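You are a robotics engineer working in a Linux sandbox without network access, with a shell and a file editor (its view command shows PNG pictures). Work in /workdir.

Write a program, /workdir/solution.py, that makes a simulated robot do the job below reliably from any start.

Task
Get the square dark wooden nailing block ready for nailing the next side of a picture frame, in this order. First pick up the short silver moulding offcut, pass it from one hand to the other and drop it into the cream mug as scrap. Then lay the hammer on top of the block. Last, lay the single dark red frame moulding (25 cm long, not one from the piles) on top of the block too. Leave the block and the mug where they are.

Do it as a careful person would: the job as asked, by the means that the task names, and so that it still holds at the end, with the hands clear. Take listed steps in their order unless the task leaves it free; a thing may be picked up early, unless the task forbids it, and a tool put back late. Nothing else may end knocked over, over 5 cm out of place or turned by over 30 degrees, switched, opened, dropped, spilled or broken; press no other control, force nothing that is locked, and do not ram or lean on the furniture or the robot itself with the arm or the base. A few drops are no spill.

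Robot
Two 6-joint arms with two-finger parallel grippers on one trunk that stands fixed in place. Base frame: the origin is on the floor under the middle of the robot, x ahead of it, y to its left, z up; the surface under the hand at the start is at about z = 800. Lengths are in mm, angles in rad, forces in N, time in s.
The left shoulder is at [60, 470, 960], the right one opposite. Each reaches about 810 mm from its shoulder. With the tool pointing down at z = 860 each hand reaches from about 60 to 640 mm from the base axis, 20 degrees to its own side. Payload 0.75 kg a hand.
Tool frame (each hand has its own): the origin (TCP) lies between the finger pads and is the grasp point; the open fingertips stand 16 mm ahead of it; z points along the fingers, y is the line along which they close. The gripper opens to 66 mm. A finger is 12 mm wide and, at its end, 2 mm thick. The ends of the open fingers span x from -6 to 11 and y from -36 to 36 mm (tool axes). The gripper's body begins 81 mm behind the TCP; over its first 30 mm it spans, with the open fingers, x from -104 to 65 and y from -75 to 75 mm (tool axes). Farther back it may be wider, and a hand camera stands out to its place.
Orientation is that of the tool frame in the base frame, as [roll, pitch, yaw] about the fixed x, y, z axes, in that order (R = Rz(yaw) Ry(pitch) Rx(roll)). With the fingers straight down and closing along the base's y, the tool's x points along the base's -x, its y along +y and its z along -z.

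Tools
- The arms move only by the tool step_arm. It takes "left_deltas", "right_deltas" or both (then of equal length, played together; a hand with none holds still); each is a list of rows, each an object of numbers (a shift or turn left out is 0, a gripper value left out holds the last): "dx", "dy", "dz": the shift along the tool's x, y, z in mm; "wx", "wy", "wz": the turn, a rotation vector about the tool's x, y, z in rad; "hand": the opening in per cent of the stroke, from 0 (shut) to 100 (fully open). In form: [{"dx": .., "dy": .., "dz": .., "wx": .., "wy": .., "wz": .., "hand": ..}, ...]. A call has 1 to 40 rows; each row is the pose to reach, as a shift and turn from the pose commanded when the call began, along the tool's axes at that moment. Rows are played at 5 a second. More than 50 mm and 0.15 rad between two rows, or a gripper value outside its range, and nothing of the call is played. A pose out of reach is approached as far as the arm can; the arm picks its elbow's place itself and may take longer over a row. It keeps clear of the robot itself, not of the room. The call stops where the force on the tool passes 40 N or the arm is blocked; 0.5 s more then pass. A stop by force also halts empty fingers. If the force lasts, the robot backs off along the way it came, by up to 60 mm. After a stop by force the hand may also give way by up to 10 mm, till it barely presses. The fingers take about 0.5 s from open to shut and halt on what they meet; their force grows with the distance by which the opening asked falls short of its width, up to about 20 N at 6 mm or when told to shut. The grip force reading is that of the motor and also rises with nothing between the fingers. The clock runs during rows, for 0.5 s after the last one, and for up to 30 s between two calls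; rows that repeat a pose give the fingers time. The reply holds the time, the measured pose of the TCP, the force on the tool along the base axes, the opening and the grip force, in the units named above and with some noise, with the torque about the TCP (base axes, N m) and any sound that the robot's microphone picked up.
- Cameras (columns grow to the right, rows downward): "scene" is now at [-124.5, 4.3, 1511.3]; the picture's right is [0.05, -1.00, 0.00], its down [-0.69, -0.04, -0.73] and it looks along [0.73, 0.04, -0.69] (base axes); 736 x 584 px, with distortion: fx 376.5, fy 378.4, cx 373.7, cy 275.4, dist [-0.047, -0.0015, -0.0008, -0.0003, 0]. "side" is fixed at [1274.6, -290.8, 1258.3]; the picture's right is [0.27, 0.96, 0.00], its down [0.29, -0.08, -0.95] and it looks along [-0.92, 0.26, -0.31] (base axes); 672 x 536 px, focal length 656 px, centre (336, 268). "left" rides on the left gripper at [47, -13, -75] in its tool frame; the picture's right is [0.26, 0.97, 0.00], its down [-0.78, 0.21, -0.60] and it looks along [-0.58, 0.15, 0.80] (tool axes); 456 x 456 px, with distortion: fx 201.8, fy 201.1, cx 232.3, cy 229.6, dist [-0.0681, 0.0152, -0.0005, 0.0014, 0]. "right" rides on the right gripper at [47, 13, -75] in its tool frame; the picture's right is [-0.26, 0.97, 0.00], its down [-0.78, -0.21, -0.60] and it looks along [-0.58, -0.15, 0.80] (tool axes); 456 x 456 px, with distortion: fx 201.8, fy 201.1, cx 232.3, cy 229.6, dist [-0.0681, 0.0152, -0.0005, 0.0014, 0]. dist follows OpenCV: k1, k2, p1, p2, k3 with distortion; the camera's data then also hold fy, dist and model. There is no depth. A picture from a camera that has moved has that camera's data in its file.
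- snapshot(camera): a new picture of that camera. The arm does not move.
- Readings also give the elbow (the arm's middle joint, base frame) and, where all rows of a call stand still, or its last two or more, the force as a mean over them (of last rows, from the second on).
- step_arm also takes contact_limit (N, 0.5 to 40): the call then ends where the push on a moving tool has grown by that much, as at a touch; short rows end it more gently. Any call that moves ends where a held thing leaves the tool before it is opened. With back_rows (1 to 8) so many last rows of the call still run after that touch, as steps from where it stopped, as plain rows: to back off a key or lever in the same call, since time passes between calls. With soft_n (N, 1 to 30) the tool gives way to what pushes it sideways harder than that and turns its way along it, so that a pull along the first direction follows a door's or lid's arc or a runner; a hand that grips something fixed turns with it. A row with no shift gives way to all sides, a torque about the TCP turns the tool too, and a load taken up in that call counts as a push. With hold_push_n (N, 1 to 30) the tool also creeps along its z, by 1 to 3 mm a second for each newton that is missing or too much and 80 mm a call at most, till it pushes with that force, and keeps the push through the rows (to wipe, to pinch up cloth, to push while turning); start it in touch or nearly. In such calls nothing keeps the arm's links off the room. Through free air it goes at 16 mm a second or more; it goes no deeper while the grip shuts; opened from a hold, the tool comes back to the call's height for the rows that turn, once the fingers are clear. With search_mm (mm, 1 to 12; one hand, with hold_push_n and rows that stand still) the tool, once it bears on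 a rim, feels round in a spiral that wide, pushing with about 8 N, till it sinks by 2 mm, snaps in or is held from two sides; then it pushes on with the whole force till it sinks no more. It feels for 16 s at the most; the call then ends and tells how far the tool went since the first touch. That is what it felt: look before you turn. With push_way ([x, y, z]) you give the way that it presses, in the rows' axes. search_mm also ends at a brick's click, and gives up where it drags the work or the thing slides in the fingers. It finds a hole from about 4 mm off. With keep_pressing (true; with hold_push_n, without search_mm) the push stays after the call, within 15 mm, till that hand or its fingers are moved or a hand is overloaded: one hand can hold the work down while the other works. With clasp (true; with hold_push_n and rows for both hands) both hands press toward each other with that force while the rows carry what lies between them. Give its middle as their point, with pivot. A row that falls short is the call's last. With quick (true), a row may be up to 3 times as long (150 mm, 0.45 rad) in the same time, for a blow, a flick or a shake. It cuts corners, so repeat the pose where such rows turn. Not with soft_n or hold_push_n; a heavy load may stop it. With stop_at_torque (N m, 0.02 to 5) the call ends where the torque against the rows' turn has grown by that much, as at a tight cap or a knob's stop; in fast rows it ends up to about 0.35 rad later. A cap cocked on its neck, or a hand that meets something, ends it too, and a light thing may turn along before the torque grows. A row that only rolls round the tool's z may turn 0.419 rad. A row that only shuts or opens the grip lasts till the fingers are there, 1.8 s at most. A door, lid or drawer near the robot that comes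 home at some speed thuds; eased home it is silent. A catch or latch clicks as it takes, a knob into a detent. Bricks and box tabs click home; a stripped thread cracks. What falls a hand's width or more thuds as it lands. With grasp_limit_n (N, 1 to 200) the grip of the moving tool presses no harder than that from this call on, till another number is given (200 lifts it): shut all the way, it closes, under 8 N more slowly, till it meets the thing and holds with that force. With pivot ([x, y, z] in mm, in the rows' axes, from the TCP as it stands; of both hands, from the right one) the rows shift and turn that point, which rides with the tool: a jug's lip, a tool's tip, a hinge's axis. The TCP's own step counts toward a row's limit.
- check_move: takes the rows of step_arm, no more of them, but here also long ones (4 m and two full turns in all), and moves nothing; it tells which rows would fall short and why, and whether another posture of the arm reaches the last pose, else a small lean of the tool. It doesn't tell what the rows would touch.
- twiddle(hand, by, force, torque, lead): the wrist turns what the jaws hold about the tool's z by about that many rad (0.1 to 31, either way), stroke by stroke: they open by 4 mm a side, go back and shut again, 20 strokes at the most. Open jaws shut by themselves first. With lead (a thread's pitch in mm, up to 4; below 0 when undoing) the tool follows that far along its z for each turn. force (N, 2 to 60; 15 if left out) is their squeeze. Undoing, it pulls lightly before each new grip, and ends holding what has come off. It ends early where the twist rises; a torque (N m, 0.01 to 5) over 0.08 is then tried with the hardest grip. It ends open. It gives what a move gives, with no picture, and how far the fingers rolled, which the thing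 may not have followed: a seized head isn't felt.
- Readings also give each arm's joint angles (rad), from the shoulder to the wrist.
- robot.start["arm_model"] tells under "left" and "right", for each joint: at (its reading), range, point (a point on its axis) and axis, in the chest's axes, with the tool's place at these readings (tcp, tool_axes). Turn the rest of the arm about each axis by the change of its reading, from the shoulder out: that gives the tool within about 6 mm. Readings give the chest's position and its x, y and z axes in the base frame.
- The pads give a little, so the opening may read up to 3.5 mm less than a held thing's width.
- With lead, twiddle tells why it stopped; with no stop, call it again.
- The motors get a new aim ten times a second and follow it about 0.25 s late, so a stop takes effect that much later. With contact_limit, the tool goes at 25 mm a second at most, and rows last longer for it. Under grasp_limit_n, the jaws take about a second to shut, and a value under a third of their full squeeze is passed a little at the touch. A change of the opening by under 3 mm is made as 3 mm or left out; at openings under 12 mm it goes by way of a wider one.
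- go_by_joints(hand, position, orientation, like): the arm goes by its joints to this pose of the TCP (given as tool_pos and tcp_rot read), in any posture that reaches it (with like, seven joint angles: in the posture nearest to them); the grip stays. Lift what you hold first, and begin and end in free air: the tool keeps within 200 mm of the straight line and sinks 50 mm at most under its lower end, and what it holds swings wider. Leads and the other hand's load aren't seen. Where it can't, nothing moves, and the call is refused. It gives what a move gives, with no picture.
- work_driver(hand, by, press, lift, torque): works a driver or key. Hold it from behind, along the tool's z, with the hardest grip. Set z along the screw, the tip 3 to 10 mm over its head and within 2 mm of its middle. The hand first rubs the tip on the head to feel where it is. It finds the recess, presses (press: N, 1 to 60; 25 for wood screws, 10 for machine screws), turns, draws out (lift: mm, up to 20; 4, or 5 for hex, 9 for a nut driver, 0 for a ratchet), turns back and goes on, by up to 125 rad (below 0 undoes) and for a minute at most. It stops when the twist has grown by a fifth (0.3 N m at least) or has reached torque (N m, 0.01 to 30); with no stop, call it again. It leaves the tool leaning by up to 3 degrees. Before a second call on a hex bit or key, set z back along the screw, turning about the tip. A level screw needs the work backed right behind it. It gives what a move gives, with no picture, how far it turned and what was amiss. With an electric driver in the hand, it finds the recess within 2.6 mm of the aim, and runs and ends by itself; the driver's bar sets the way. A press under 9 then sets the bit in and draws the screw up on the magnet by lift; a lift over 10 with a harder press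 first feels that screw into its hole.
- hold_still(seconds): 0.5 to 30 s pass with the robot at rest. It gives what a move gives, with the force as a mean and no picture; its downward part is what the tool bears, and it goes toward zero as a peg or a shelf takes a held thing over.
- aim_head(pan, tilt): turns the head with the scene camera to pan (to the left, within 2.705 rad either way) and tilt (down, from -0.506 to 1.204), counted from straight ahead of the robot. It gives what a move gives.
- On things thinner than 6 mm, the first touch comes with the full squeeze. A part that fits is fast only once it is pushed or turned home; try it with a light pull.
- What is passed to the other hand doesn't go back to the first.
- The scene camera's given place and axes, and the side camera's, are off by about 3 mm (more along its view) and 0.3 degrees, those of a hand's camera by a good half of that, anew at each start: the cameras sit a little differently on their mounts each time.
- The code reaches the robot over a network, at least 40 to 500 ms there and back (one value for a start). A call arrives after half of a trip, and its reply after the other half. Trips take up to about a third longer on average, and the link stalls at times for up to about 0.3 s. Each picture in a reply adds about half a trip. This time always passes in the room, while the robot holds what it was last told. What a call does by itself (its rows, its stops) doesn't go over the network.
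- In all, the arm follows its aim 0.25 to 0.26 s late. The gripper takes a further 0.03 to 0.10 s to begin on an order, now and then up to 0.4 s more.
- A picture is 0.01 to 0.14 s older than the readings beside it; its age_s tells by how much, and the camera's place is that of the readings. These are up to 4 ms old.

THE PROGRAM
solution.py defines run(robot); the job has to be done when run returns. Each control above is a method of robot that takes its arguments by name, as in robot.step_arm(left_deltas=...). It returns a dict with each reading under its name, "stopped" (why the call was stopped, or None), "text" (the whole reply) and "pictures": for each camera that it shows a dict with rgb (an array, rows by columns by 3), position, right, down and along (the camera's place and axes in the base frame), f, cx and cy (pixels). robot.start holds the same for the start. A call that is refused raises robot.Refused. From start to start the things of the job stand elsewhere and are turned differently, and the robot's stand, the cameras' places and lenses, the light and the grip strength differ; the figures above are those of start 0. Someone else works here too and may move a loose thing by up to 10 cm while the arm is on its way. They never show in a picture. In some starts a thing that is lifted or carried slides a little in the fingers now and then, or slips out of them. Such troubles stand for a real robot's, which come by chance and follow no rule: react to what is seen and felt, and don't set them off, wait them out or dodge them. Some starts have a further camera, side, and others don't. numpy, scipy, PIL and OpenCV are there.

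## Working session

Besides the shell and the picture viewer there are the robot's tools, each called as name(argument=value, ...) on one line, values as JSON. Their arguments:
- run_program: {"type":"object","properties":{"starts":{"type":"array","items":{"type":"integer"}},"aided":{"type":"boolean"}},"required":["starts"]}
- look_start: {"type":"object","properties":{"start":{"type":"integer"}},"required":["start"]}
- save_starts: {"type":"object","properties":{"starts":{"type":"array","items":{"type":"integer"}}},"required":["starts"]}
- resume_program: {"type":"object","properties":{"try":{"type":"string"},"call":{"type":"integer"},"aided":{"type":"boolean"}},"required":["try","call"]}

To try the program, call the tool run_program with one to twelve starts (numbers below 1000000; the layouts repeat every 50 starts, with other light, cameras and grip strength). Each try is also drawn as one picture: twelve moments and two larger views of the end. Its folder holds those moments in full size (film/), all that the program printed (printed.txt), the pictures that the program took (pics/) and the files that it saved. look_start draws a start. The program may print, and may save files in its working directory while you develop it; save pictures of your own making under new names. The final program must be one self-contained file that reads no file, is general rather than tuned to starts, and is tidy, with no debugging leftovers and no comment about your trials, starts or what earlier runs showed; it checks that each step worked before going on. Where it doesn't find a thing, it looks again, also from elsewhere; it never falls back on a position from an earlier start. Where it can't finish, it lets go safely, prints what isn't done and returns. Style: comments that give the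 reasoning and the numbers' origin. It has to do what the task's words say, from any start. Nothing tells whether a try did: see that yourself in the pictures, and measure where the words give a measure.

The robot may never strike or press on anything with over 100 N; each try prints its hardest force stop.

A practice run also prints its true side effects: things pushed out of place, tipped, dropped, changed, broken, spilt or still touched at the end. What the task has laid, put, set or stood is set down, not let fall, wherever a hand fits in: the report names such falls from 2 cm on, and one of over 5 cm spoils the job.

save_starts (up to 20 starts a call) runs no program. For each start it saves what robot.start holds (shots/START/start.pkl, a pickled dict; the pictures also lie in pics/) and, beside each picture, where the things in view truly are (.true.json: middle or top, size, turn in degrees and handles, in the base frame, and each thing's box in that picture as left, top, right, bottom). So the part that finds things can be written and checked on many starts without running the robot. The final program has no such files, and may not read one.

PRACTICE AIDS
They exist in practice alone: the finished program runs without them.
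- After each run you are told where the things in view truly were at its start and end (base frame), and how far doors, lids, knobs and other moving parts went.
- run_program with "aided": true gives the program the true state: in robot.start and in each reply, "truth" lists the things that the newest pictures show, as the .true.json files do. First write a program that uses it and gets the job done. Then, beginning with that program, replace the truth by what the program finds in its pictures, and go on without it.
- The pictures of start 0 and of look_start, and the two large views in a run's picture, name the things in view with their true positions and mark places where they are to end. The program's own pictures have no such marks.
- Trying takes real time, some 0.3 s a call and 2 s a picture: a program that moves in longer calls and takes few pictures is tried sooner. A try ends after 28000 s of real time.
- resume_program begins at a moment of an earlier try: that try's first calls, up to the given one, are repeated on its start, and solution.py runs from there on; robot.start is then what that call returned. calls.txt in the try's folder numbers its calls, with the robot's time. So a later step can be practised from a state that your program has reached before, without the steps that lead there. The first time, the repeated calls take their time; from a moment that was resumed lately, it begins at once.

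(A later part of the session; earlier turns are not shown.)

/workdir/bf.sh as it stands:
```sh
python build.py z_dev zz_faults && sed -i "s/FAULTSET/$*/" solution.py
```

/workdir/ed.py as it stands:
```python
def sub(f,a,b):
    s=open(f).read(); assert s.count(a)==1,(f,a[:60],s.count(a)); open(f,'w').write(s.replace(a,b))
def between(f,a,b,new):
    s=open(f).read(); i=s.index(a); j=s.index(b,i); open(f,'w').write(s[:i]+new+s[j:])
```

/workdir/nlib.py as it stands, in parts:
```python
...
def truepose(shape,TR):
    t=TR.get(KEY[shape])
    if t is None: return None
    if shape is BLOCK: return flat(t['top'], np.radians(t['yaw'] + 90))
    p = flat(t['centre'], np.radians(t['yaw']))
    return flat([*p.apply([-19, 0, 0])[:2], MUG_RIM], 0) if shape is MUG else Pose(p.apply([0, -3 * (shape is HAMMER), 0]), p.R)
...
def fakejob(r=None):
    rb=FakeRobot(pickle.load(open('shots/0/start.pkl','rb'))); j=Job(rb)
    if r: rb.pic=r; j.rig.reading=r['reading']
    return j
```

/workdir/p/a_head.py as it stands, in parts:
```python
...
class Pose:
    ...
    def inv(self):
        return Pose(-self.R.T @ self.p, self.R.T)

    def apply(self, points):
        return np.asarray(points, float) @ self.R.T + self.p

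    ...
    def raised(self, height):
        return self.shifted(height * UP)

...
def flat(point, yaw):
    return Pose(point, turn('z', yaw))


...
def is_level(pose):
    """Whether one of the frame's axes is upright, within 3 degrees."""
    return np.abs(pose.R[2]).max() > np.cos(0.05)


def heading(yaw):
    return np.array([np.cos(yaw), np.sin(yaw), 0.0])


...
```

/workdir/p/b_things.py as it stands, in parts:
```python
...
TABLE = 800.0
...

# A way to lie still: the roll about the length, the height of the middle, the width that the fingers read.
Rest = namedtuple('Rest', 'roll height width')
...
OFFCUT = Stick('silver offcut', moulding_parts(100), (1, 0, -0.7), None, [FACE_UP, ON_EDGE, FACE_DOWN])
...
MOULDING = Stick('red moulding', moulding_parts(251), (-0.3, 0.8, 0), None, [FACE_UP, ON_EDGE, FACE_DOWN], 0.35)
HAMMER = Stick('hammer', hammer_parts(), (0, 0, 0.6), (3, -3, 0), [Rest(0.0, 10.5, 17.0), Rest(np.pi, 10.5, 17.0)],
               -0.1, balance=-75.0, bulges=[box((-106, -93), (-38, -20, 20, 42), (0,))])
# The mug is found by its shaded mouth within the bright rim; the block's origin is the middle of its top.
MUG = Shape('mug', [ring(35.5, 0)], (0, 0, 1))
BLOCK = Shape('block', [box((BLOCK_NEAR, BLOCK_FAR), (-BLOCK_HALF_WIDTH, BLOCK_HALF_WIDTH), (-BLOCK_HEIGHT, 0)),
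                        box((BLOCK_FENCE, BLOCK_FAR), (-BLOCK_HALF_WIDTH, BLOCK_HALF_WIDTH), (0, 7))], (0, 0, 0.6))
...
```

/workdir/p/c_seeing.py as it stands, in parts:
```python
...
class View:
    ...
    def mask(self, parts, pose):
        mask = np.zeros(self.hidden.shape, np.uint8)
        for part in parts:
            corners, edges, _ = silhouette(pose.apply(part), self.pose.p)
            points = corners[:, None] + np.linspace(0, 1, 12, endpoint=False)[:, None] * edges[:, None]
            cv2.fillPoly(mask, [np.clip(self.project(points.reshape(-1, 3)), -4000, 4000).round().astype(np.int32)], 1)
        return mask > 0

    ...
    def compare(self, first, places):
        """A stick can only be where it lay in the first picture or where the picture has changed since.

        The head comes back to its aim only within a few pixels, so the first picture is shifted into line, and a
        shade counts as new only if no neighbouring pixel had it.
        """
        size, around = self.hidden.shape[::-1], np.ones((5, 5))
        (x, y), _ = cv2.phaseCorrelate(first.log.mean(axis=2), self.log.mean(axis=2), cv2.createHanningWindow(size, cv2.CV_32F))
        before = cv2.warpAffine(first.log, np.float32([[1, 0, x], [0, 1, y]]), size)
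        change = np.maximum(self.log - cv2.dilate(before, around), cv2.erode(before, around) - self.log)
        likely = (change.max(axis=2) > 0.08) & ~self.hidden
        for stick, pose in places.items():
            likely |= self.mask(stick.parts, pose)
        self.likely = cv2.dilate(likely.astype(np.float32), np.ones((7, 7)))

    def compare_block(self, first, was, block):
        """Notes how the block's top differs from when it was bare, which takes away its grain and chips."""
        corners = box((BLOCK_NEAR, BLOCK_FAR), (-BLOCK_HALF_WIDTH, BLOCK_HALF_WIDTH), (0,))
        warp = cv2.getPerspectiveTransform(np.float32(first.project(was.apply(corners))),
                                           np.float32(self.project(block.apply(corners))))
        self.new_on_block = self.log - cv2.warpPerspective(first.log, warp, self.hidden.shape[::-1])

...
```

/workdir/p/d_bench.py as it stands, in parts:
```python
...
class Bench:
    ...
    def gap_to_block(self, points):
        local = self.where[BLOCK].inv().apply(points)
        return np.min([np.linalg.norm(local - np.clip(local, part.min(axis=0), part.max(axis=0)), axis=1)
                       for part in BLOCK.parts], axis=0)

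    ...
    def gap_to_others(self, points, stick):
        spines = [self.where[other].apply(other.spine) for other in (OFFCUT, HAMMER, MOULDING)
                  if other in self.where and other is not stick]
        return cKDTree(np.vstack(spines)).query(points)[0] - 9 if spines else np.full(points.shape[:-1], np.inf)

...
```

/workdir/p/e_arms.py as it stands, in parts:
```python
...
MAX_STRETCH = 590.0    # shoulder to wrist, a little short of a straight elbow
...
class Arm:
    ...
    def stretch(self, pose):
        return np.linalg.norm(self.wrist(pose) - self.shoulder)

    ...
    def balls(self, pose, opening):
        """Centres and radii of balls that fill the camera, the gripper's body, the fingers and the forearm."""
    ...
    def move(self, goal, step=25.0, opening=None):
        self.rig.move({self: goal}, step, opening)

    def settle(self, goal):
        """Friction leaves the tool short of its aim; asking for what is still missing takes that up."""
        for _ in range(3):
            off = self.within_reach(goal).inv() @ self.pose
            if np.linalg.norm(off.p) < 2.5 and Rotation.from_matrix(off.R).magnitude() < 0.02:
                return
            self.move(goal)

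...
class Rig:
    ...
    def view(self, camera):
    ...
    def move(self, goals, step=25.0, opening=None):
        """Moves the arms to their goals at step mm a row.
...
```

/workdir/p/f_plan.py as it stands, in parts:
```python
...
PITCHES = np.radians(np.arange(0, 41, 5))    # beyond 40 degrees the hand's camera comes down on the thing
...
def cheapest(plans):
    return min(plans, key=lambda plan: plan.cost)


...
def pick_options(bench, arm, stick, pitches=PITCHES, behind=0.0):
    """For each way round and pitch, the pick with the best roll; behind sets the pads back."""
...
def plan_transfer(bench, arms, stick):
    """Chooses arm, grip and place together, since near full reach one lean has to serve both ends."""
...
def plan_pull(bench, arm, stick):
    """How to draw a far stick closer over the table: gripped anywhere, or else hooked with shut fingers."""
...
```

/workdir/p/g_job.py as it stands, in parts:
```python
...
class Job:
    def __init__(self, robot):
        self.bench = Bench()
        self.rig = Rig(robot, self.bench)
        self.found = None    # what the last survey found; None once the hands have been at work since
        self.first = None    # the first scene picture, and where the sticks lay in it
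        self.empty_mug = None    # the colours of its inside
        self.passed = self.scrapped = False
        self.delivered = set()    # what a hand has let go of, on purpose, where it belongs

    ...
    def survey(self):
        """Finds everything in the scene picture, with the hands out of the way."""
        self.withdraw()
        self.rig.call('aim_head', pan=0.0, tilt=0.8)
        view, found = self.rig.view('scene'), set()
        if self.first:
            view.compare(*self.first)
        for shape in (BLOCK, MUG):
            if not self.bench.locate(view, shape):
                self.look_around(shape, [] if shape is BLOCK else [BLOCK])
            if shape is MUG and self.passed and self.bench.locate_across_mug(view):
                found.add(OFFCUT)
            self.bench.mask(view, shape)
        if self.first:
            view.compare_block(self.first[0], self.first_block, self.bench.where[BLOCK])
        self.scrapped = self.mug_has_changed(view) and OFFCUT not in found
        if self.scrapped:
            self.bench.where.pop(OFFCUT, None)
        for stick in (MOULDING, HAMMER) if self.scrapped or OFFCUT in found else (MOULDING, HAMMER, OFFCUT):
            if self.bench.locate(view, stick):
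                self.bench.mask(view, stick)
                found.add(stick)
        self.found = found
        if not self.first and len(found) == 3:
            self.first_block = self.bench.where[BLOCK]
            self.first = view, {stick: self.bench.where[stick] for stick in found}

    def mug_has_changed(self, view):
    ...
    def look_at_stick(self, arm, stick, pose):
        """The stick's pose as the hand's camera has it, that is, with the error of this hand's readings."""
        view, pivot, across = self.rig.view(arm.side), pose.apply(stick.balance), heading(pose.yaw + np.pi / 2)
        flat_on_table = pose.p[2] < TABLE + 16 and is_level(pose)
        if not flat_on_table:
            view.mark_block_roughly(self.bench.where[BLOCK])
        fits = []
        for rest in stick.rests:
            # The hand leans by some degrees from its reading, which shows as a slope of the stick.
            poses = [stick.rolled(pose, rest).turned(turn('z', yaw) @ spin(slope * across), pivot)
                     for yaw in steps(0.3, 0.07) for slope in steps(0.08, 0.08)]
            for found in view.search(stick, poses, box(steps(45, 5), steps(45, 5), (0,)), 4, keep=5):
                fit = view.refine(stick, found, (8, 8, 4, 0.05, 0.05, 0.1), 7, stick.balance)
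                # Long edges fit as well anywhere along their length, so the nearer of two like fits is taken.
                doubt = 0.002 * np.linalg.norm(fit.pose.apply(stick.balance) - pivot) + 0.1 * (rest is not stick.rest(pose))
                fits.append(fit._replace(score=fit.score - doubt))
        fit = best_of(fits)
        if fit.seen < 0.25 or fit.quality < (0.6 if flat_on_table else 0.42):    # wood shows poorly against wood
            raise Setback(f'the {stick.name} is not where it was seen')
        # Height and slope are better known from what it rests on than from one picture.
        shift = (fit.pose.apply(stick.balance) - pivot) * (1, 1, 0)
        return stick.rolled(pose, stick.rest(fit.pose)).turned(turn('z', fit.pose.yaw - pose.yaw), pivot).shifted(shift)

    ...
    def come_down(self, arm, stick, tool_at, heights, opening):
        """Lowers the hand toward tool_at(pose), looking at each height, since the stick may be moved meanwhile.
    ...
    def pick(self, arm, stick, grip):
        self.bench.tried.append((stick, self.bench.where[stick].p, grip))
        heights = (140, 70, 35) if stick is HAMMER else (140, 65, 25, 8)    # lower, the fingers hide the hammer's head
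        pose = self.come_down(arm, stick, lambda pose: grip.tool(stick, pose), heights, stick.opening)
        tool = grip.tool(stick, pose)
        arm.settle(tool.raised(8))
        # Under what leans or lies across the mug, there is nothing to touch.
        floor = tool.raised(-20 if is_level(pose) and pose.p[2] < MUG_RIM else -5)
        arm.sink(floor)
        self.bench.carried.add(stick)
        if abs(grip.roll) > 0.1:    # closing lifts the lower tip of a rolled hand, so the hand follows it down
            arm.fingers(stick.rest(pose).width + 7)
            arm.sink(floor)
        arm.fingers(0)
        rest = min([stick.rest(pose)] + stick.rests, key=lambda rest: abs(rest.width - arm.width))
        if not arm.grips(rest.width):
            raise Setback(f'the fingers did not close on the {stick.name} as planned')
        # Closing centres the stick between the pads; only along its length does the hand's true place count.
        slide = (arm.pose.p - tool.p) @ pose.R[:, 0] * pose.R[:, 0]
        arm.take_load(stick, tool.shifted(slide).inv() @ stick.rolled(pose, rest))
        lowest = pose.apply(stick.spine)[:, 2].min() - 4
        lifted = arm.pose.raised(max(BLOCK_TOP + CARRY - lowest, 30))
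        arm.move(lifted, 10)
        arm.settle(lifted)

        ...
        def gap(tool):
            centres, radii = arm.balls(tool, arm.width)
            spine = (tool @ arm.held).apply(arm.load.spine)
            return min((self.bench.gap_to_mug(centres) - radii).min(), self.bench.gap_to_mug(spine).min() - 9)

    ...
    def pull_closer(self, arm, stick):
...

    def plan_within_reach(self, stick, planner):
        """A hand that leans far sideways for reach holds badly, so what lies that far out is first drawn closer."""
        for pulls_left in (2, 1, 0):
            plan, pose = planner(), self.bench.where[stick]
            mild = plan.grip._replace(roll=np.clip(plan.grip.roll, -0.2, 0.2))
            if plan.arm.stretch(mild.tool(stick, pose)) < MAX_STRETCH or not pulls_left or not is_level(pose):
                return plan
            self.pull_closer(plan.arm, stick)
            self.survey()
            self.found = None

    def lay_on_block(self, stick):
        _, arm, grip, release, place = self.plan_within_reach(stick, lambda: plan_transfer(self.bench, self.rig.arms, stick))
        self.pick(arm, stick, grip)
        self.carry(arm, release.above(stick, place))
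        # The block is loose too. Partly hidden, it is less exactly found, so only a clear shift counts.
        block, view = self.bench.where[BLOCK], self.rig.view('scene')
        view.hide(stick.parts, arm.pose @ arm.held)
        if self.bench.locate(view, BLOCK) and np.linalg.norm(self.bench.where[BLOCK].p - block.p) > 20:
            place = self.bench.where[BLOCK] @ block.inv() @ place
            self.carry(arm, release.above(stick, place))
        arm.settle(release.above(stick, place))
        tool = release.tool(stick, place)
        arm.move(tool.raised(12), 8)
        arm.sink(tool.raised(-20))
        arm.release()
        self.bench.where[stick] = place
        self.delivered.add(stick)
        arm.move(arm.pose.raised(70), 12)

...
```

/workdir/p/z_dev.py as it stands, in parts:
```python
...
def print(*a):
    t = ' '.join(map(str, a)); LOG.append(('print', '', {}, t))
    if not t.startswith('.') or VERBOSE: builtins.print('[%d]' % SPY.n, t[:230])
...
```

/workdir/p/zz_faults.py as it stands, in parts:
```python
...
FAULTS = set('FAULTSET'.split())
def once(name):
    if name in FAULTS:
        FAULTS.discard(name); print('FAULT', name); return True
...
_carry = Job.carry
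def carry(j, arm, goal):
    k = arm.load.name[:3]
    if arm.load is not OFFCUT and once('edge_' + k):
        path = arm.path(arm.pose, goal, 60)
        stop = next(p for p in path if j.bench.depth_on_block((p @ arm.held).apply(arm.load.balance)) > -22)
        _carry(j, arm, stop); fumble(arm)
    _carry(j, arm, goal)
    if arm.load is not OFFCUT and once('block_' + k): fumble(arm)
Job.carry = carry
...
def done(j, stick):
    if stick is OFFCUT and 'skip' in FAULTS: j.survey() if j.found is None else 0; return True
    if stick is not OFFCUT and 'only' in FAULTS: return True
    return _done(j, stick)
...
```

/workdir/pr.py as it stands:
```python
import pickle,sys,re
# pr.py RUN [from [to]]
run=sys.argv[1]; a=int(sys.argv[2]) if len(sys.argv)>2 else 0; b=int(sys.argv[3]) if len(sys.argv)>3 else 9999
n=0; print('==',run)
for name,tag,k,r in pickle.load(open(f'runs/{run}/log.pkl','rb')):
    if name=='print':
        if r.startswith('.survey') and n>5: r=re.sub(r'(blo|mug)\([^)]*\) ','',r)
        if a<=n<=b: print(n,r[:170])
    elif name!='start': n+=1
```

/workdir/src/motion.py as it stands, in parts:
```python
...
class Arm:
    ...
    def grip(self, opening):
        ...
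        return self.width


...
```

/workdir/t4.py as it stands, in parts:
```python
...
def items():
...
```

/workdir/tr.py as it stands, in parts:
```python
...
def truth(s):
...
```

```bash
cd /workdir && python pr.py 019_start66 20 110 | cut -c1-200; python pr.py 019_start60 20 110 | cut -c1-200
```

```text
== 019_start66
20 .carry setback []
20 Setback: the hammer slipped in the right hand.
25 .survey sil(6 -2 0 y-1 r0|t0) ham(5 -4 -0 y0 r0|t0) red(5 7 0 y1 r0|t0) q0.91/1.0 q1.00/1.0 q0.99/1.0 q0.98/0.9 q0.98/1.0 mug False
27 .look ham(-2 -0 -0 y-2 r0|t0) q0.68/0.5
29 .look_at_stick setback ['q0.54/0.5']
29 .pick setback ['q0.54/0.5']
29 Setback: the hammer is not where it was seen.
33 .survey sil(5 -2 0 y-1 r0|t0) ham(5 -4 -0 y0 r0|t0) red(5 7 0 y1 r0|t0) q0.92/1.0 q1.00/1.0 q0.99/1.0 q0.97/0.9 q0.98/1.0 mug False
35 .look ham(-1 0 -0 y-2 r0|t0) q0.72/0.5
37 .look_at_stick setback ['q0.55/0.5']
37 .pick setback ['q0.55/0.5']
37 Setback: the hammer is not where it was seen.
41 .survey sil(6 -2 0 y-1 r0|t0) ham(5 -4 -0 y0 r0|t0) red(5 7 0 y1 r0|t0) q0.92/1.0 q1.00/1.0 q0.99/1.0 q0.97/0.9 q0.98/1.0 mug False
43 .look ham(-4 -1 -0 y-2 r0|t0) q0.74/0.5
45 .look ham(-2 -0 -0 y-2 r0|t0) q0.70/0.5
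48 .look ham(16 1 -0 y-3 r0|t0) q0.63/0.5
54 .sink True left 23 xy [4. 1.] Fz 3.7
59 .lifted right w-1 p25 r0 ham(16 -1 -2 y-1 r0|t6) w 17.4
63 .carried ham(17 -3 -4 y-1 r0|t6) w 17.4
69 .sink True left 22 xy [2. 0.] Fz 7.5
75 .survey sil(5 -1 0 y-1 r0|t0) ham(5 -4 0 y1 r-0|t0) red(5 7 0 y1 r0|t0) q0.95/1.0 q1.00/1.0 q0.99/1.0 q0.86/0.8 q0.98/1.0 mug False
77 .look red(1 1 0 y-0 r0|t0) q1.00/0.8
79 .look red(1 1 0 y-1 r0|t0) q1.00/0.7
81 .look red(-9 1 0 y-0 r0|t0) q1.00/0.7
83 .look red(3 1 0 y-1 r0|t0) q1.00/0.6
86 .sink True left 19 xy [1. 0.] Fz 7.3
90 .lifted left w-1 p10 r0 red(4 -1 -1 y-2 r0|t2) w 28.8
90 FAULT edge_red
92 .carried red(0 -4 -0 y-1 r0|t4) w 28.8
94 .carry setback []
94 Setback: the red moulding slipped in the left hand.
99 .survey sil(6 -2 0 y-1 r0|t0) ham(4 -9 0 y3 r0|t0) red(3 4 0 y-0 r180|t180) q0.95/1.0 q1.00/1.0 q1.00/0.9 q0.87/0.8 q0.98/1.0 mug False
101 .look red(3 -5 0 y-1 r180|t180) q0.97/0.8
103 .look red(-4 -3 0 y-1 r180|t180) q0.96/0.7
105 .look red(2 -2 0 y-1 r180|t180) q0.97/0.7
107 .look red(0 -2 0 y-1 r180|t180) q0.98/0.6
109 .sink True left 20 xy [-0.  1.] Fz 4.0
== 019_start60
21 .carry setback []
21 Setback: the hammer slipped in the right hand.
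26 .survey sil(7 -6 0 y-2 r0|t0) ham(-4 1 -8 y-2 r0|t23) red(11 -3 0 y-0 r0|t0) q0.85/1.0 q1.00/1.0 q1.00/1.0 q0.85/0.9 q1.00/1.0 mug False
28 .look_at_stick setback ['q0.54/0.4']
28 .pick setback ['q0.54/0.4']
28 Setback: the hammer is not where it was seen.
31 .survey sil(8 -6 0 y-2 r0|t0) ham(-2 1 -8 y-2 r0|t23) red(11 -3 0 y-0 r0|t0) q0.85/1.0 q1.00/1.0 q1.00/1.0 q0.85/0.9 q1.00/1.0 mug False
33 .look ham(-5 0 -8 y0 r180|t23) q0.66/0.5
35 .look_at_stick setback ['q0.56/0.5']
35 .pick setback ['q0.56/0.5']
35 Setback: the hammer is not where it was seen.
39 .survey sil(7 -6 0 y-2 r0|t0) ham(-4 1 -8 y-2 r0|t23) red(11 -3 0 y-0 r0|t0) q0.85/1.0 q1.00/1.0 q1.00/1.0 q0.86/0.9 q1.00/1.0 mug False
41 .look_at_stick setback ['q0.54/0.4']
41 .pick setback ['q0.54/0.4']
41 Setback: the hammer is not where it was seen.
44 .survey sil(7 -6 0 y-2 r0|t0) ham(-4 1 -8 y-2 r0|t23) red(11 -3 0 y-0 r0|t0) q0.85/1.0 q1.00/1.0 q1.00/1.0 q0.85/0.9 q1.00/1.0 mug False
46 .look ham(-7 -0 -8 y-0 r180|t23) q0.66/0.5
48 .look ham(14 -2 -8 y-2 r180|t23) q0.61/0.5
53 .look ham(6 -2 -8 y-1 r180|t23) q0.76/0.4
58 .sink True left 21 xy [0. 0.] Fz 4.9
60 !! pick ['stopped in row 8 (right hand): the held thing left the tool; the commanded pose is now the measured one']
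60 .pick setback []
60 Setback: the hammer slipped in the right hand.
65 .survey sil(7 -6 0 y-2 r0|t0) ham(-4 -8 -0 y0 r180|t0) red(11 -3 0 y-0 r0|t0) q0.91/1.0 q1.00/1.0 q1.00/1.0 q0.96/0.9 q1.00/1.0 mug False
67 .look ham(3 -4 -0 y5 r180|t0) q0.66/0.4
69 .look ham(6 -5 -0 y0 r180|t0) q0.66/0.5
72 .look ham(5 -6 -0 y0 r180|t0) q0.83/0.4
76 .sink True left 21 xy [0. 1.] Fz 7.3
78 !! pick ['stopped in row 8 (right hand): the held thing left the tool; the commanded pose is now the measured one']
78 .pick setback []
78 Setback: the hammer slipped in the right hand.
83 .survey sil(7 -6 0 y-2 r0|t0) ham(-4 -17 -0 y-1 r180|t0) red(11 -3 0 y-0 r0|t0) q0.92/1.0 q1.00/1.0 q1.00/1.0 q0.92/0.9 q1.00/1.0 mug False
85 .look ham(-0 -3 -0 y-1 r0|t0) q0.82/0.4
87 .look ham(0 -5 -0 y-0 r0|t0) q0.84/0.5
89 .look ham(-1 -5 -0 y-1 r0|t0) q0.88/0.4
93 .sink True left 21 xy [0. 3.] Fz 4.2
99 .lifted right w-1 p35 r0 ham(-0 -3 4 y-1 r-0|t2) w 17.1
101 .carried ham(-0 -3 5 y-1 r-1|t2) w 17.1
109 .sink True left 22 xy [4. 1.] Fz 8.6
```

```bash
cd /workdir && cat > e1.py <<'E'
from ed import *
g='p/g_job.py'
sub('p/a_head.py','''def heading(yaw):''','''def heading(yaw):''')
sub('p/b_things.py','''# A way to lie still''','''
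def is_flat_on_table(pose):
    return pose.p[2] < TABLE + 16 and is_level(pose)


# A way to lie still''')
sub(g,'''        flat_on_table = pose.p[2] < TABLE + 16 and is_level(pose)
        if not flat_on_table:
''','''        if not is_flat_on_table(pose):
''')
sub(g,'''        if fit.seen < 0.25 or fit.quality < (0.6 if flat_on_table else 0.42):    # wood shows poorly against wood
''','''        in_the_open = is_flat_on_table(pose) and self.bench.gap_to_block(pose.apply(stick.spine)).min() > 35
        if fit.seen < 0.25 or fit.quality < (0.6 if in_the_open else 0.42):    # it shows poorly against the block
''')
between(g,'    def plan_within_reach(','    def lay_on_block(','''    def plan_within_reach(self, stick, planner):
        """A hand that leans far sideways holds badly, so a stick is first drawn closer if it lies that far out,
        or so near the block that no finger fits in between.
        """
        for pulls_left in (2, 1, 0):
            plan, pose = planner(), self.bench.where[stick]
            tool = plan.grip._replace(roll=np.clip(plan.grip.roll, -0.2, 0.2)).tool(stick, pose)
            centres, radii = plan.arm.balls(tool, stick.opening)
            easy = plan.arm.stretch(tool) < MAX_STRETCH and (self.bench.gap_to_block(centres) > radii).all()
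            if easy or not pulls_left or not is_flat_on_table(pose):
                return plan
            self.pull_closer(plan.arm, stick)
            self.survey()
            self.found = None

''')
sub(g,'''        self.first = None    # the first scene picture, and where the sticks lay in it
''','''        self.first_view = self.first_places = None    # the first scene picture, and where the things were in it
''')
sub(g,'''        if self.first:
            view.compare(*self.first)
''','''        if self.first_view:
            view.compare(self.first_view, self.first_places)
''')
sub(g,'''        if self.first:
            view.compare_block(self.first[0], self.first_block, self.bench.where[BLOCK])
''','''        if self.first_view:
            view.compare_block(self.first_view, self.first_places[BLOCK], self.bench.where[BLOCK])
''')
sub(g,'''        if not self.first and len(found) == 3:
            self.first_block = self.bench.where[BLOCK]
            self.first = view, {stick: self.bench.where[stick] for stick in found}
''','''        if not self.first_view and len(found) == len(STICKS):
            self.first_view, self.first_places = view, dict(self.bench.where)
''')
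sub('p/c_seeing.py','''        for stick, pose in places.items():
            likely |= self.mask(stick.parts, pose)
''','''        for stick in STICKS:
            likely |= self.mask(stick.parts, places[stick])
''')
sub('p/b_things.py','''# The mug is found by''','''STICKS = MOULDING, HAMMER, OFFCUT    # the plainest first
# The mug is found by''')
sub(g,'''        for stick in (MOULDING, HAMMER) if self.scrapped or OFFCUT in found else (MOULDING, HAMMER, OFFCUT):''','''        for stick in (MOULDING, HAMMER) if self.scrapped or OFFCUT in found else STICKS:''')
sub('p/d_bench.py','''for other in (OFFCUT, HAMMER, MOULDING)
                  if other in self.where and other is not stick]''','''for other in STICKS
                  if other in self.where and other is not stick]''')
E
python e1.py && cat > u36.py <<'E'
from nlib import *
from tr import truth
# sticks hard by the block: planned pulls
for blk in ((522,50),(572,100),(522,0)):
 for st,dx,dy,yaw in ((MOULDING,-25,130,-1),(MOULDING,0,120,0),(MOULDING,30,125,180),(MOULDING,-60,135,10),(MOULDING,-140,40,85),(MOULDING,-135,0,90),(HAMMER,-10,-150,0),(HAMMER,0,-130,172),(HAMMER,-160,-30,90),(OFFCUT,-20,122,0),(OFFCUT,-135,20,90)):
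    j=fakejob(); t=truth(2); b=j.bench
    b.where[MUG]=truepose(MUG,t); b.where[BLOCK]=flat([*blk,830],0)
    b.where[st]=pose=flat([blk[0]+dx,blk[1]+dy,800+st.rests[0].height],np.radians(yaw))
    p=cheapest(pick_options(b,j.rig.arms[0],OFFCUT,PITCHES,13)) if st is OFFCUT else plan_transfer(b,j.rig.arms,st)
    mild=p.grip._replace(roll=np.clip(p.grip.roll,-.2,.2)).tool(st,pose); c,r=p.arm.balls(mild,st.opening)
    room=(b.gap_to_block(c)-r).min()
    line='%s %s %4d %4d %4d gap %3.0f room %3.0f %s str %.0f'%(blk,st.name[:3],dx,dy,yaw,b.gap_to_block(pose.apply(st.spine)).min(),room,p.arm.side[0],p.arm.stretch(mild))
    if room<0:
        q=plan_pull(b,p.arm,st); c,r=p.arm.balls(q.tool,q.opening)
        line+=' pull cost %.0f open %.0f at %s drag %s room %.0f str %.0f'%(q.cost,q.opening,pose.inv().apply(q.tool.p).round(),q.drag.round(),(b.gap_to_block(c)-r).min(),p.arm.stretch(q.tool))
    print(line,flush=True)
E
python u36.py
```

```text
(522, 50) red  -25  130   -1 gap  22 room  -7 l str 507 pull cost 2 open 58 at [-82.   3.  19.] drag [-82. 101.  -0.] room -2 str 317
(522, 50) red    0  120    0 gap  14 room  -7 l str 534 pull cost 2 open 58 at [-82.   3.  19.] drag [-83. 100.  -0.] room -5 str 344
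(522, 50) red   30  125  180 gap  19 room  -7 l str 556 pull cost 25 open 58 at [-78.  -2.  16.] drag [-60.  36.  -0.] room -5 str 508
(522, 50) red  -60  135   10 gap  19 room  -3 l str 466 pull cost 2 open 58 at [-82.  -0.   8.] drag [-45. 122.  -0.] room 11 str 376
(522, 50) red -140   40   85 gap  14 room  -7 l str 468 pull cost 2 open 58 at [82.  0.  8.] drag [-125.   34.   -0.] room 10 str 381
(522, 50) red -135    0   90 gap  14 room  -7 l str 501 pull cost 2 open 58 at [82.  3. 19.] drag [-124.   40.   -0.] room -5 str 335
(522, 50) ham  -10 -150    0 gap   8 room   9 r str 478
(522, 50) ham    0 -130  172 gap   5 room   2 r str 544
(522, 50) ham -160  -30   90 gap  24 room   3 l str 488
(522, 50) sil  -20  122    0 gap  16 room  -7 l str 520 pull cost 2 open 58 at [-2.  1. 12.] drag [-83.  56.  -0.] room -7 str 416
(522, 50) sil -135   20   90 gap  14 room  -7 l str 503 pull cost 2 open 58 at [ 2.  3. 19.] drag [-82. 101.  -0.] room -5 str 376
(572, 100) red  -25  130   -1 gap  22 room  -7 l str 510 pull cost 1 open 58 at [-2.  0.  8.] drag [-63.  31.  -0.] room -9 str 429
(572, 100) red    0  120    0 gap  14 room  -7 l str 537 pull cost 24 open 58 at [78.  3. 19.] drag [-64. 113.  -0.] room -5 str 497
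(572, 100) red   30  125  180 gap  19 room  -7 l str 562 pull cost 23 open 58 at [-58.  -3.  19.] drag [-67. 111.  -0.] room -5 str 504
(572, 100) red  -60  135   10 gap  19 room  -3 l str 469 pull cost 2 open 58 at [-82.  -0.   8.] drag [-61. 115.  -0.] room 11 str 366
(572, 100) red -140   40   85 gap  14 room  -7 l str 470 pull cost 3 open 58 at [82.  0.  8.] drag [-129.   16.   -0.] room 10 str 409
(572, 100) red -135    0   90 gap  14 room  -7 l str 498 pull cost 2 open 58 at [22.  3. 19.] drag [-116.   60.   -0.] room -5 str 381
(572, 100) ham  -10 -150    0 gap   8 room   2 l str 585
(572, 100) ham    0 -130  172 gap   5 room   5 r str 607
(572, 100) ham -160  -30   90 gap  24 room   3 l str 485
(572, 100) sil  -20  122    0 gap  16 room  -7 l str 539 pull cost 1 open 58 at [-2.  0.  8.] drag [-50.  49.  -0.] room -9 str 438
(572, 100) sil -135   20   90 gap  14 room  -7 l str 500 pull cost 2 open 58 at [ 2.  3. 19.] drag [-117.   56.   -0.] room -5 str 381
(522, 0) red  -25  130   -1 gap  22 room  -7 l str 508 pull cost 2 open 58 at [-82.   3.  19.] drag [-74. 107.  -0.] room -2 str 354
(522, 0) red    0  120    0 gap  14 room  -7 l str 534 pull cost 2 open 58 at [-82.   3.  19.] drag [-80.  60.  -0.] room -5 str 380
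(522, 0) red   30  125  180 gap  19 room  -7 l str 554 pull cost 29 open 58 at [-58.  -3.  19.] drag [-124.   40.   -0.] room -5 str 506
(522, 0) red  -60  135   10 gap  19 room  -3 l str 473 pull cost 2 open 58 at [-82.   0.   8.] drag [-35. 125.  -0.] room 11 str 420
(522, 0) red -140   40   85 gap  14 room  -7 l str 481 pull cost 2 open 58 at [82.  0.  8.] drag [-123.   42.   -0.] room 10 str 406
(522, 0) red -135    0   90 gap  14 room  -7 l str 512 pull cost 2 open 58 at [82.  3. 19.] drag [-57.  82.  -0.] room -5 str 369
(522, 0) ham  -10 -150    0 gap   8 room  10 r str 475
(522, 0) ham    0 -130  172 gap   5 room   5 r str 532
(522, 0) ham -160  -30   90 gap  24 room   6 r str 455
(522, 0) sil  -20  122    0 gap  16 room  -7 l str 549 pull cost 2 open 58 at [-2.  2. 16.] drag [-121.   47.   -0.] room -5 str 435
(522, 0) sil -135   20   90 gap  14 room  -7 l str 543 pull cost 2 open 58 at [ 2.  1. 12.] drag [-80.  60.  -0.] room -7 str 442
```

```bash
cd /workdir && cat > e2.py <<'E'
from ed import *
g='p/g_job.py'
between(g,'    def plan_within_reach(','    def lay_on_block(','''    def plan_within_reach(self, stick, planner):
        """A hand that leans far sideways for reach holds badly, so what lies that far out is first drawn closer."""
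        for pulls_left in (2, 1, 0):
            plan, pose = planner(), self.bench.where[stick]
            mild = plan.grip._replace(roll=np.clip(plan.grip.roll, -0.2, 0.2))
            if plan.arm.stretch(mild.tool(stick, pose)) < MAX_STRETCH or not pulls_left or not is_flat_on_table(pose):
                return plan
            self.pull_closer(plan.arm, stick)
            self.survey()
            self.found = None

''')
sub(g,'''        self.bench.tried.append((stick, self.bench.where[stick].p, grip))
        heights = (140, 70, 35) if stick is HAMMER else (140, 65, 25, 8)    # lower, the fingers hide the hammer's head
        pose = self.come_down(arm, stick, lambda pose: grip.tool(stick, pose), heights, stick.opening)
        tool = grip.tool(stick, pose)
        arm.settle(tool.raised(8))
''','''        pose, opening, feel_from = self.bench.where[stick], stick.opening, 8
        self.bench.tried.append((stick, pose.p, grip))
        heights = (140, 70, 35) if stick is HAMMER else (140, 65, 25, 8)    # lower, the fingers hide the hammer's head
        centres, radii = arm.balls(grip.tool(stick, pose), opening)
        if is_flat_on_table(pose) and (self.bench.gap_to_block(centres) < radii).any():
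            # Hard by the block, a finger has to keep close to the stick and feel its way into the gap.
            heights, opening, feel_from = (140, 65, 40), opening - 17, 40
        pose = self.come_down(arm, stick, lambda pose: grip.tool(stick, pose), heights, opening)
        tool = grip.tool(stick, pose)
        arm.settle(tool.raised(feel_from))
''')
sub('p/zz_faults.py','''    _carry(j, arm, goal)
    if arm.load''','''    if arm.load is MOULDING and once('side_red'):
        here = j.bench.where[BLOCK].inv() @ goal @ arm.held
        stop = j.bench.where[BLOCK] @ flat([-15, 126, 2], np.pi * (np.cos(here.yaw) < 0)) @ arm.held.inv()
        _carry(j, arm, stop.raised(30)); arm.settle(stop.raised(20)); arm.move(stop.raised(8), 8)
        arm.rig.robot.step_arm(**{arm.side + '_deltas': [{'hand': 60}] * 5 + [{'hand': 0}] * 4})
    _carry(j, arm, goal)
    if arm.load''')
sub('p/zz_faults.py','''    if stick is not OFFCUT and 'only' in FAULTS''','''    if stick is HAMMER and 'noham' in FAULTS: return True
    if stick is not OFFCUT and 'only' in FAULTS''')
E
python e2.py && sh bf.sh skip noham side_red
```

```text
(no output)
```

run_program(starts=[52,69,80,57], aided=true)

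```text
start 52: the program ran to its end; ended at 258 s after 149 calls; force stops 0; side effects: none; picture: runs/020_start52/film.png
truly, at the start (base frame, mm): silver moulding offcut middle [385.0, 401.0, 809.0], turned -63.0 degrees; mug middle [423.0, -420.0, 847.0], turned -28.0 degrees; hammer middle [628.0, -242.0, 810.0], turned -18.0 degrees; nailing block top [522.0, 50.0, 830.0], turned -91.0 degrees; twenty-five centimetre red frame moulding middle [531.0, 279.0, 809.0], turned -12.0 degrees; nailing block middle [530.0, 50.0, 818.0], turned -90.0 degrees
truly, at the end (base frame, mm): silver moulding offcut middle [385.0, 401.0, 809.0], turned -63.0 degrees; mug middle [423.0, -420.0, 847.0], turned -28.0 degrees; hammer middle [628.0, -242.0, 810.0], turned -18.0 degrees; nailing block top [517.0, 72.0, 830.0], turned -92.0 degrees; twenty-five centimetre red frame moulding middle [503.0, 190.0, 809.0], turned -1.0 degrees; drill speed switch middle [423.0, -537.0, 826.0], slid to 0.0 (shut 0.0, open 10.0); cordless drill middle [423.0, -610.0, 825.0], turned -3.0 degrees; charcoal picture frame middle [294.0, -624.0, 827.0], turned -92.0 degrees; drill trigger middle [448.0, -607.0, 825.0], slid to -0.0 (shut 0.0, open 8.0); black picture frame middle [292.0, -622.0, 809.0], turned -90.0 degrees; drill clutch ring middle [487.0, -568.0, 825.0], turned to -0.0 degrees (shut 0.0, open 288.0); drill chuck middle [520.0, -570.0, 824.0], turned to -0.0 degrees (shut 0.0, open 360.0); rear battery catch middle [386.0, -699.0, 826.0], turned to -0.0 degrees (shut 0.0, open 10.0); drill battery middle [414.0, -699.0, 825.0], turned -3.0 degrees; black spacer strip middle [566.0, -670.0, 803.0], turned -161.0 degrees; black spacer strip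 middle [582.0, -655.0, 803.0], turned -161.0 degrees
truly, parts that move: drill speed switch slides from 0 (shut) to 10 (open) mm: 0 at the start, 0 to 0 on the way, 0 at the end; drill trigger slides from 0 (shut) to 8 (open) mm: -0 at the start, -0 to -0 on the way, -0 at the end; drill clutch ring turns from 0 (shut) to 288 (open) degrees: -0 at the start, -0 to -0 on the way, -0 at the end; drill chuck turns from 0 (shut) to 360 (open) degrees: -0 at the start, -0 to -0 on the way, -0 at the end; rear battery catch turns from 0 (shut) to 10 (open) degrees: -0 at the start, -0 to -0 on the way, -0 at the end; blue mini drawer slides from 0 (shut) to 88 (open) mm: -0 at the start, -0 to -0 on the way, -0 at the end; red mini drawer slides from 0 (shut) to 88 (open) mm: 0 at the start, 0 to 0 on the way, 0 at the end; green mini drawer slides from 0 (shut) to 88 (open) mm: -0 at the start, -0 to -0 on the way, -0 at the end
[25] FAULT side_red
[32] Setback: the red moulding slipped in the left hand.
[47] Setback: the fingers did not close on the red moulding as planned.
[64] Setback: the fingers did not close on the red moulding as planned.
[80] Setback: the fingers did not close on the red moulding as planned.
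[97] Setback: the fingers did not close on the red moulding as planned.
[112] Setback: the fingers did not close on the red moulding as planned.
[127] Setback: the fingers did not close on the red moulding as planned.
[143] Setback: the fingers did not close on the red moulding as planned.
[149] Not done: the moulding onto the block; the last check of the hammer.
[149] t 257.9 cpu 44

start 69: the program ran to its end; ended at 121 s after 73 calls; force stops 0; side effects: none; picture: runs/020_start69/film.png
truly, at the start (base frame, mm): silver moulding offcut middle [234.0, 251.0, 809.0], turned -84.0 degrees; mug middle [423.0, -310.0, 847.0], turned -62.0 degrees; hammer middle [710.0, -276.0, 810.0], turned -24.0 degrees; nailing block top [522.0, 0.0, 830.0], turned -91.0 degrees; twenty-five centimetre red frame moulding middle [414.0, 197.0, 809.0], turned -178.0 degrees; nailing block middle [530.0, 0.0, 818.0], turned -90.0 degrees
truly, at the end (base frame, mm): silver moulding offcut middle [234.0, 251.0, 809.0], turned -84.0 degrees; mug middle [423.0, -310.0, 847.0], turned -62.0 degrees; hammer middle [710.0, -276.0, 810.0], turned -24.0 degrees; nailing block top [522.0, -1.0, 830.0], turned -91.0 degrees; twenty-five centimetre red frame moulding middle [492.0, 44.0, 839.0], turned 160.0 degrees; drill speed switch middle [423.0, -587.0, 826.0], slid to 0.0 (shut 0.0, open 10.0); cordless drill middle [423.0, -660.0, 825.0], turned -3.0 degrees; charcoal picture frame middle [294.0, -674.0, 827.0], turned -92.0 degrees; drill clutch ring middle [487.0, -618.0, 825.0], turned to -0.0 degrees (shut 0.0, open 288.0); drill trigger middle [448.0, -657.0, 825.0], slid to -0.0 (shut 0.0, open 8.0); black picture frame middle [292.0, -672.0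, 809.0], turned -90.0 degrees; drill chuck middle [520.0, -620.0, 824.0], turned to -0.0 degrees (shut 0.0, open 360.0); rear battery catch middle [386.0, -749.0, 826.0], turned to -0.0 degrees (shut 0.0, open 10.0); drill battery middle [414.0, -749.0, 825.0], turned -3.0 degrees; front clamp screw middle [508.0, 710.0, 823.0], turned to 0.0 degrees (shut 0.0, open 1440.0); front clamp jaw middle [560.0, 710.0, 821.0], slid to 0.0 (shut 0.0, open 12.0)
truly, parts that move: drill speed switch slides from 0 (shut) to 10 (open) mm: 0 at the start, 0 to 0 on the way, 0 at the end; drill clutch ring turns from 0 (shut) to 288 (open) degrees: -0 at the start, -0 to -0 on the way, -0 at the end; drill trigger slides from 0 (shut) to 8 (open) mm: -0 at the start, -0 to -0 on the way, -0 at the end; drill chuck turns from 0 (shut) to 360 (open) degrees: -0 at the start, -0 to -0 on the way, -0 at the end; rear battery catch turns from 0 (shut) to 10 (open) degrees: -0 at the start, -0 to -0 on the way, -0 at the end; front clamp screw turns from 0 (shut) to 1440 (open) degrees: 0 at the start, 0 to 0 on the way, 0 at the end; front clamp jaw slides from 0 (shut) to 12 (open) mm: 0 at the start, 0 to 0 on the way, 0 at the end; blue mini drawer slides from 0 (shut) to 88 (open) mm: -0 at the start, -0 to -0 on the way, -0 at the end
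[17] FAULT side_red
[24] Setback: the red moulding slipped in the left hand.
[38] Setback: the red moulding has been moved.
[73] Done.
[73] t 121.2 cpu 22

start 80: the program ran to its end; ended at 260 s after 158 calls; force stops 0; side effects: none; picture: runs/020_start80/film.png
truly, at the start (base frame, mm): silver moulding offcut middle [356.0, 434.0, 809.0], turned 158.0 degrees; mug middle [334.0, -356.0, 847.0], turned -88.0 degrees; hammer middle [583.0, -209.0, 810.0], turned -88.0 degrees; nailing block top [522.0, 50.0, 830.0], turned -91.0 degrees; twenty-five centimetre red frame moulding middle [370.0, 155.0, 809.0], turned -87.0 degrees; nailing block middle [530.0, 50.0, 818.0], turned -90.0 degrees
truly, at the end (base frame, mm): silver moulding offcut middle [356.0, 434.0, 809.0], turned 158.0 degrees; mug middle [334.0, -356.0, 847.0], turned -88.0 degrees; hammer middle [583.0, -209.0, 810.0], turned -88.0 degrees; nailing block top [526.0, 59.0, 830.0], turned -93.0 degrees; twenty-five centimetre red frame moulding middle [506.0, 179.0, 809.0], turned -2.0 degrees; drill speed switch middle [423.0, -537.0, 826.0], slid to 0.0 (shut 0.0, open 10.0); cordless drill middle [423.0, -610.0, 825.0], turned -3.0 degrees; charcoal picture frame middle [294.0, -624.0, 827.0], turned -92.0 degrees; drill trigger middle [448.0, -608.0, 825.0], slid to -0.0 (shut 0.0, open 8.0); black picture frame middle [292.0, -622.0, 809.0], turned -90.0 degrees; drill clutch ring middle [487.0, -568.0, 825.0], turned to -0.0 degrees (shut 0.0, open 288.0); drill chuck middle [520.0, -570.0, 824.0], turned to -0.0 degrees (shut 0.0, open 360.0); rear battery catch middle [385.0, -699.0, 826.0], turned to -0.0 degrees (shut 0.0, open 10.0); drill battery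 middle [414.0, -699.0, 825.0], turned -3.0 degrees; black spacer strip middle [566.0, -671.0, 803.0], turned -161.0 degrees; black spacer strip middle [581.0, -655.0, 803.0], turned -161.0 degrees
truly, parts that move: drill speed switch slides from 0 (shut) to 10 (open) mm: 0 at the start, 0 to 0 on the way, 0 at the end; drill trigger slides from 0 (shut) to 8 (open) mm: -0 at the start, -0 to -0 on the way, -0 at the end; drill clutch ring turns from 0 (shut) to 288 (open) degrees: -0 at the start, -0 to -0 on the way, -0 at the end; drill chuck turns from 0 (shut) to 360 (open) degrees: -0 at the start, -0 to -0 on the way, -0 at the end; rear battery catch turns from 0 (shut) to 10 (open) degrees: -0 at the start, -0 to -0 on the way, -0 at the end; green mini drawer slides from 0 (shut) to 88 (open) mm: -0 at the start, -0 to -0 on the way, -0 at the end; pink mini drawer slides from 0 (shut) to 88 (open) mm: -0 at the start, -0 to -0 on the way, -0 at the end; blue mini drawer slides from 0 (shut) to 88 (open) mm: -0 at the start, -0 to -0 on the way, -0 at the end
[24] FAULT side_red
[31] Setback: the red moulding slipped in the left hand.
[47] Setback: the fingers did not close on the red moulding as planned.
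[65] Setback: the fingers did not close on the red moulding as planned.
[83] Setback: the fingers did not close on the red moulding as planned.
[99] Setback: the fingers did not close on the red moulding as planned.
[115] Setback: the fingers did not close on the red moulding as planned.
[134] Setback: the fingers did not close on the red moulding as planned.
[152] Setback: the fingers did not close on the red moulding as planned.
[158] Not done: the moulding onto the block; the last check of the hammer.
[158] t 259.9 cpu 43

start 57: the program ran to its end; ended at 140 s after 70 calls; force stops 0; side effects: none; picture: runs/020_start57/film.png
truly, at the start (base frame, mm): silver moulding offcut middle [262.0, 330.0, 809.0], turned 77.0 degrees; mug middle [343.0, -222.0, 847.0], turned -6.0 degrees; hammer middle [541.0, -216.0, 810.0], turned -104.0 degrees; nailing block top [522.0, 100.0, 830.0], turned -91.0 degrees; twenty-five centimetre red frame moulding middle [504.0, 377.0, 809.0], turned 82.0 degrees; nailing block middle [530.0, 100.0, 818.0], turned -90.0 degrees
truly, at the end (base frame, mm): silver moulding offcut middle [262.0, 330.0, 809.0], turned 77.0 degrees; mug middle [343.0, -222.0, 847.0], turned -6.0 degrees; hammer middle [541.0, -216.0, 810.0], turned -104.0 degrees; nailing block top [522.0, 99.0, 830.0], turned -91.0 degrees; twenty-five centimetre red frame moulding middle [488.0, 134.0, 839.0], turned 166.0 degrees; drill speed switch middle [423.0, -487.0, 826.0], slid to 0.0 (shut 0.0, open 10.0); charcoal picture frame middle [294.0, -574.0, 827.0], turned -92.0 degrees; cordless drill middle [423.0, -560.0, 825.0], turned -3.0 degrees; black picture frame middle [292.0, -572.0, 809.0], turned -90.0 degrees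; drill trigger middle [448.0, -558.0, 825.0], slid to -0.0 (shut 0.0, open 8.0); drill clutch ring middle [487.0, -518.0, 825.0], turned to -0.0 degrees (shut 0.0, open 288.0); rear battery catch middle [385.0, -649.0, 826.0], turned to -0.0 degrees (shut 0.0, open 10.0); drill battery middle [414.0, -649.0, 825.0], turned -3.0 degrees; drill chuck middle [520.0, -520.0, 824.0], turned to -0.0 degrees (shut 0.0, open 360.0); bronze water bottle middle [555.0, -742.0, 919.0], turned -90.0 degrees; black spacer strip middle [566.0, -621.0, 803.0], turned -161.0 degrees
truly, parts that move: drill speed switch slides from 0 (shut) to 10 (open) mm: 0 at the start, 0 to 0 on the way, 0 at the end; drill trigger slides from 0 (shut) to 8 (open) mm: -0 at the start, -0 to -0 on the way, -0 at the end; drill clutch ring turns from 0 (shut) to 288 (open) degrees: -0 at the start, -0 to -0 on the way, -0 at the end; rear battery catch turns from 0 (shut) to 10 (open) degrees: -0 at the start, -0 to -0 on the way, -0 at the end; drill chuck turns from 0 (shut) to 360 (open) degrees: -0 at the start, -0 to -0 on the way, -0 at the end; blue mini drawer slides from 0 (shut) to 88 (open) mm: -0 at the start, -0 to -0 on the way, -0 at the end; red mini drawer slides from 0 (shut) to 88 (open) mm: 0 at the start, 0 to 0 on the way, 0 at the end; green mini drawer slides from 0 (shut) to 88 (open) mm: -0 at the start, -0 to -0 on the way, -0 at the end
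[25] FAULT side_red
[32] Setback: the red moulding slipped in the left hand.
[70] Done.
[70] t 139.5 cpu 30
```

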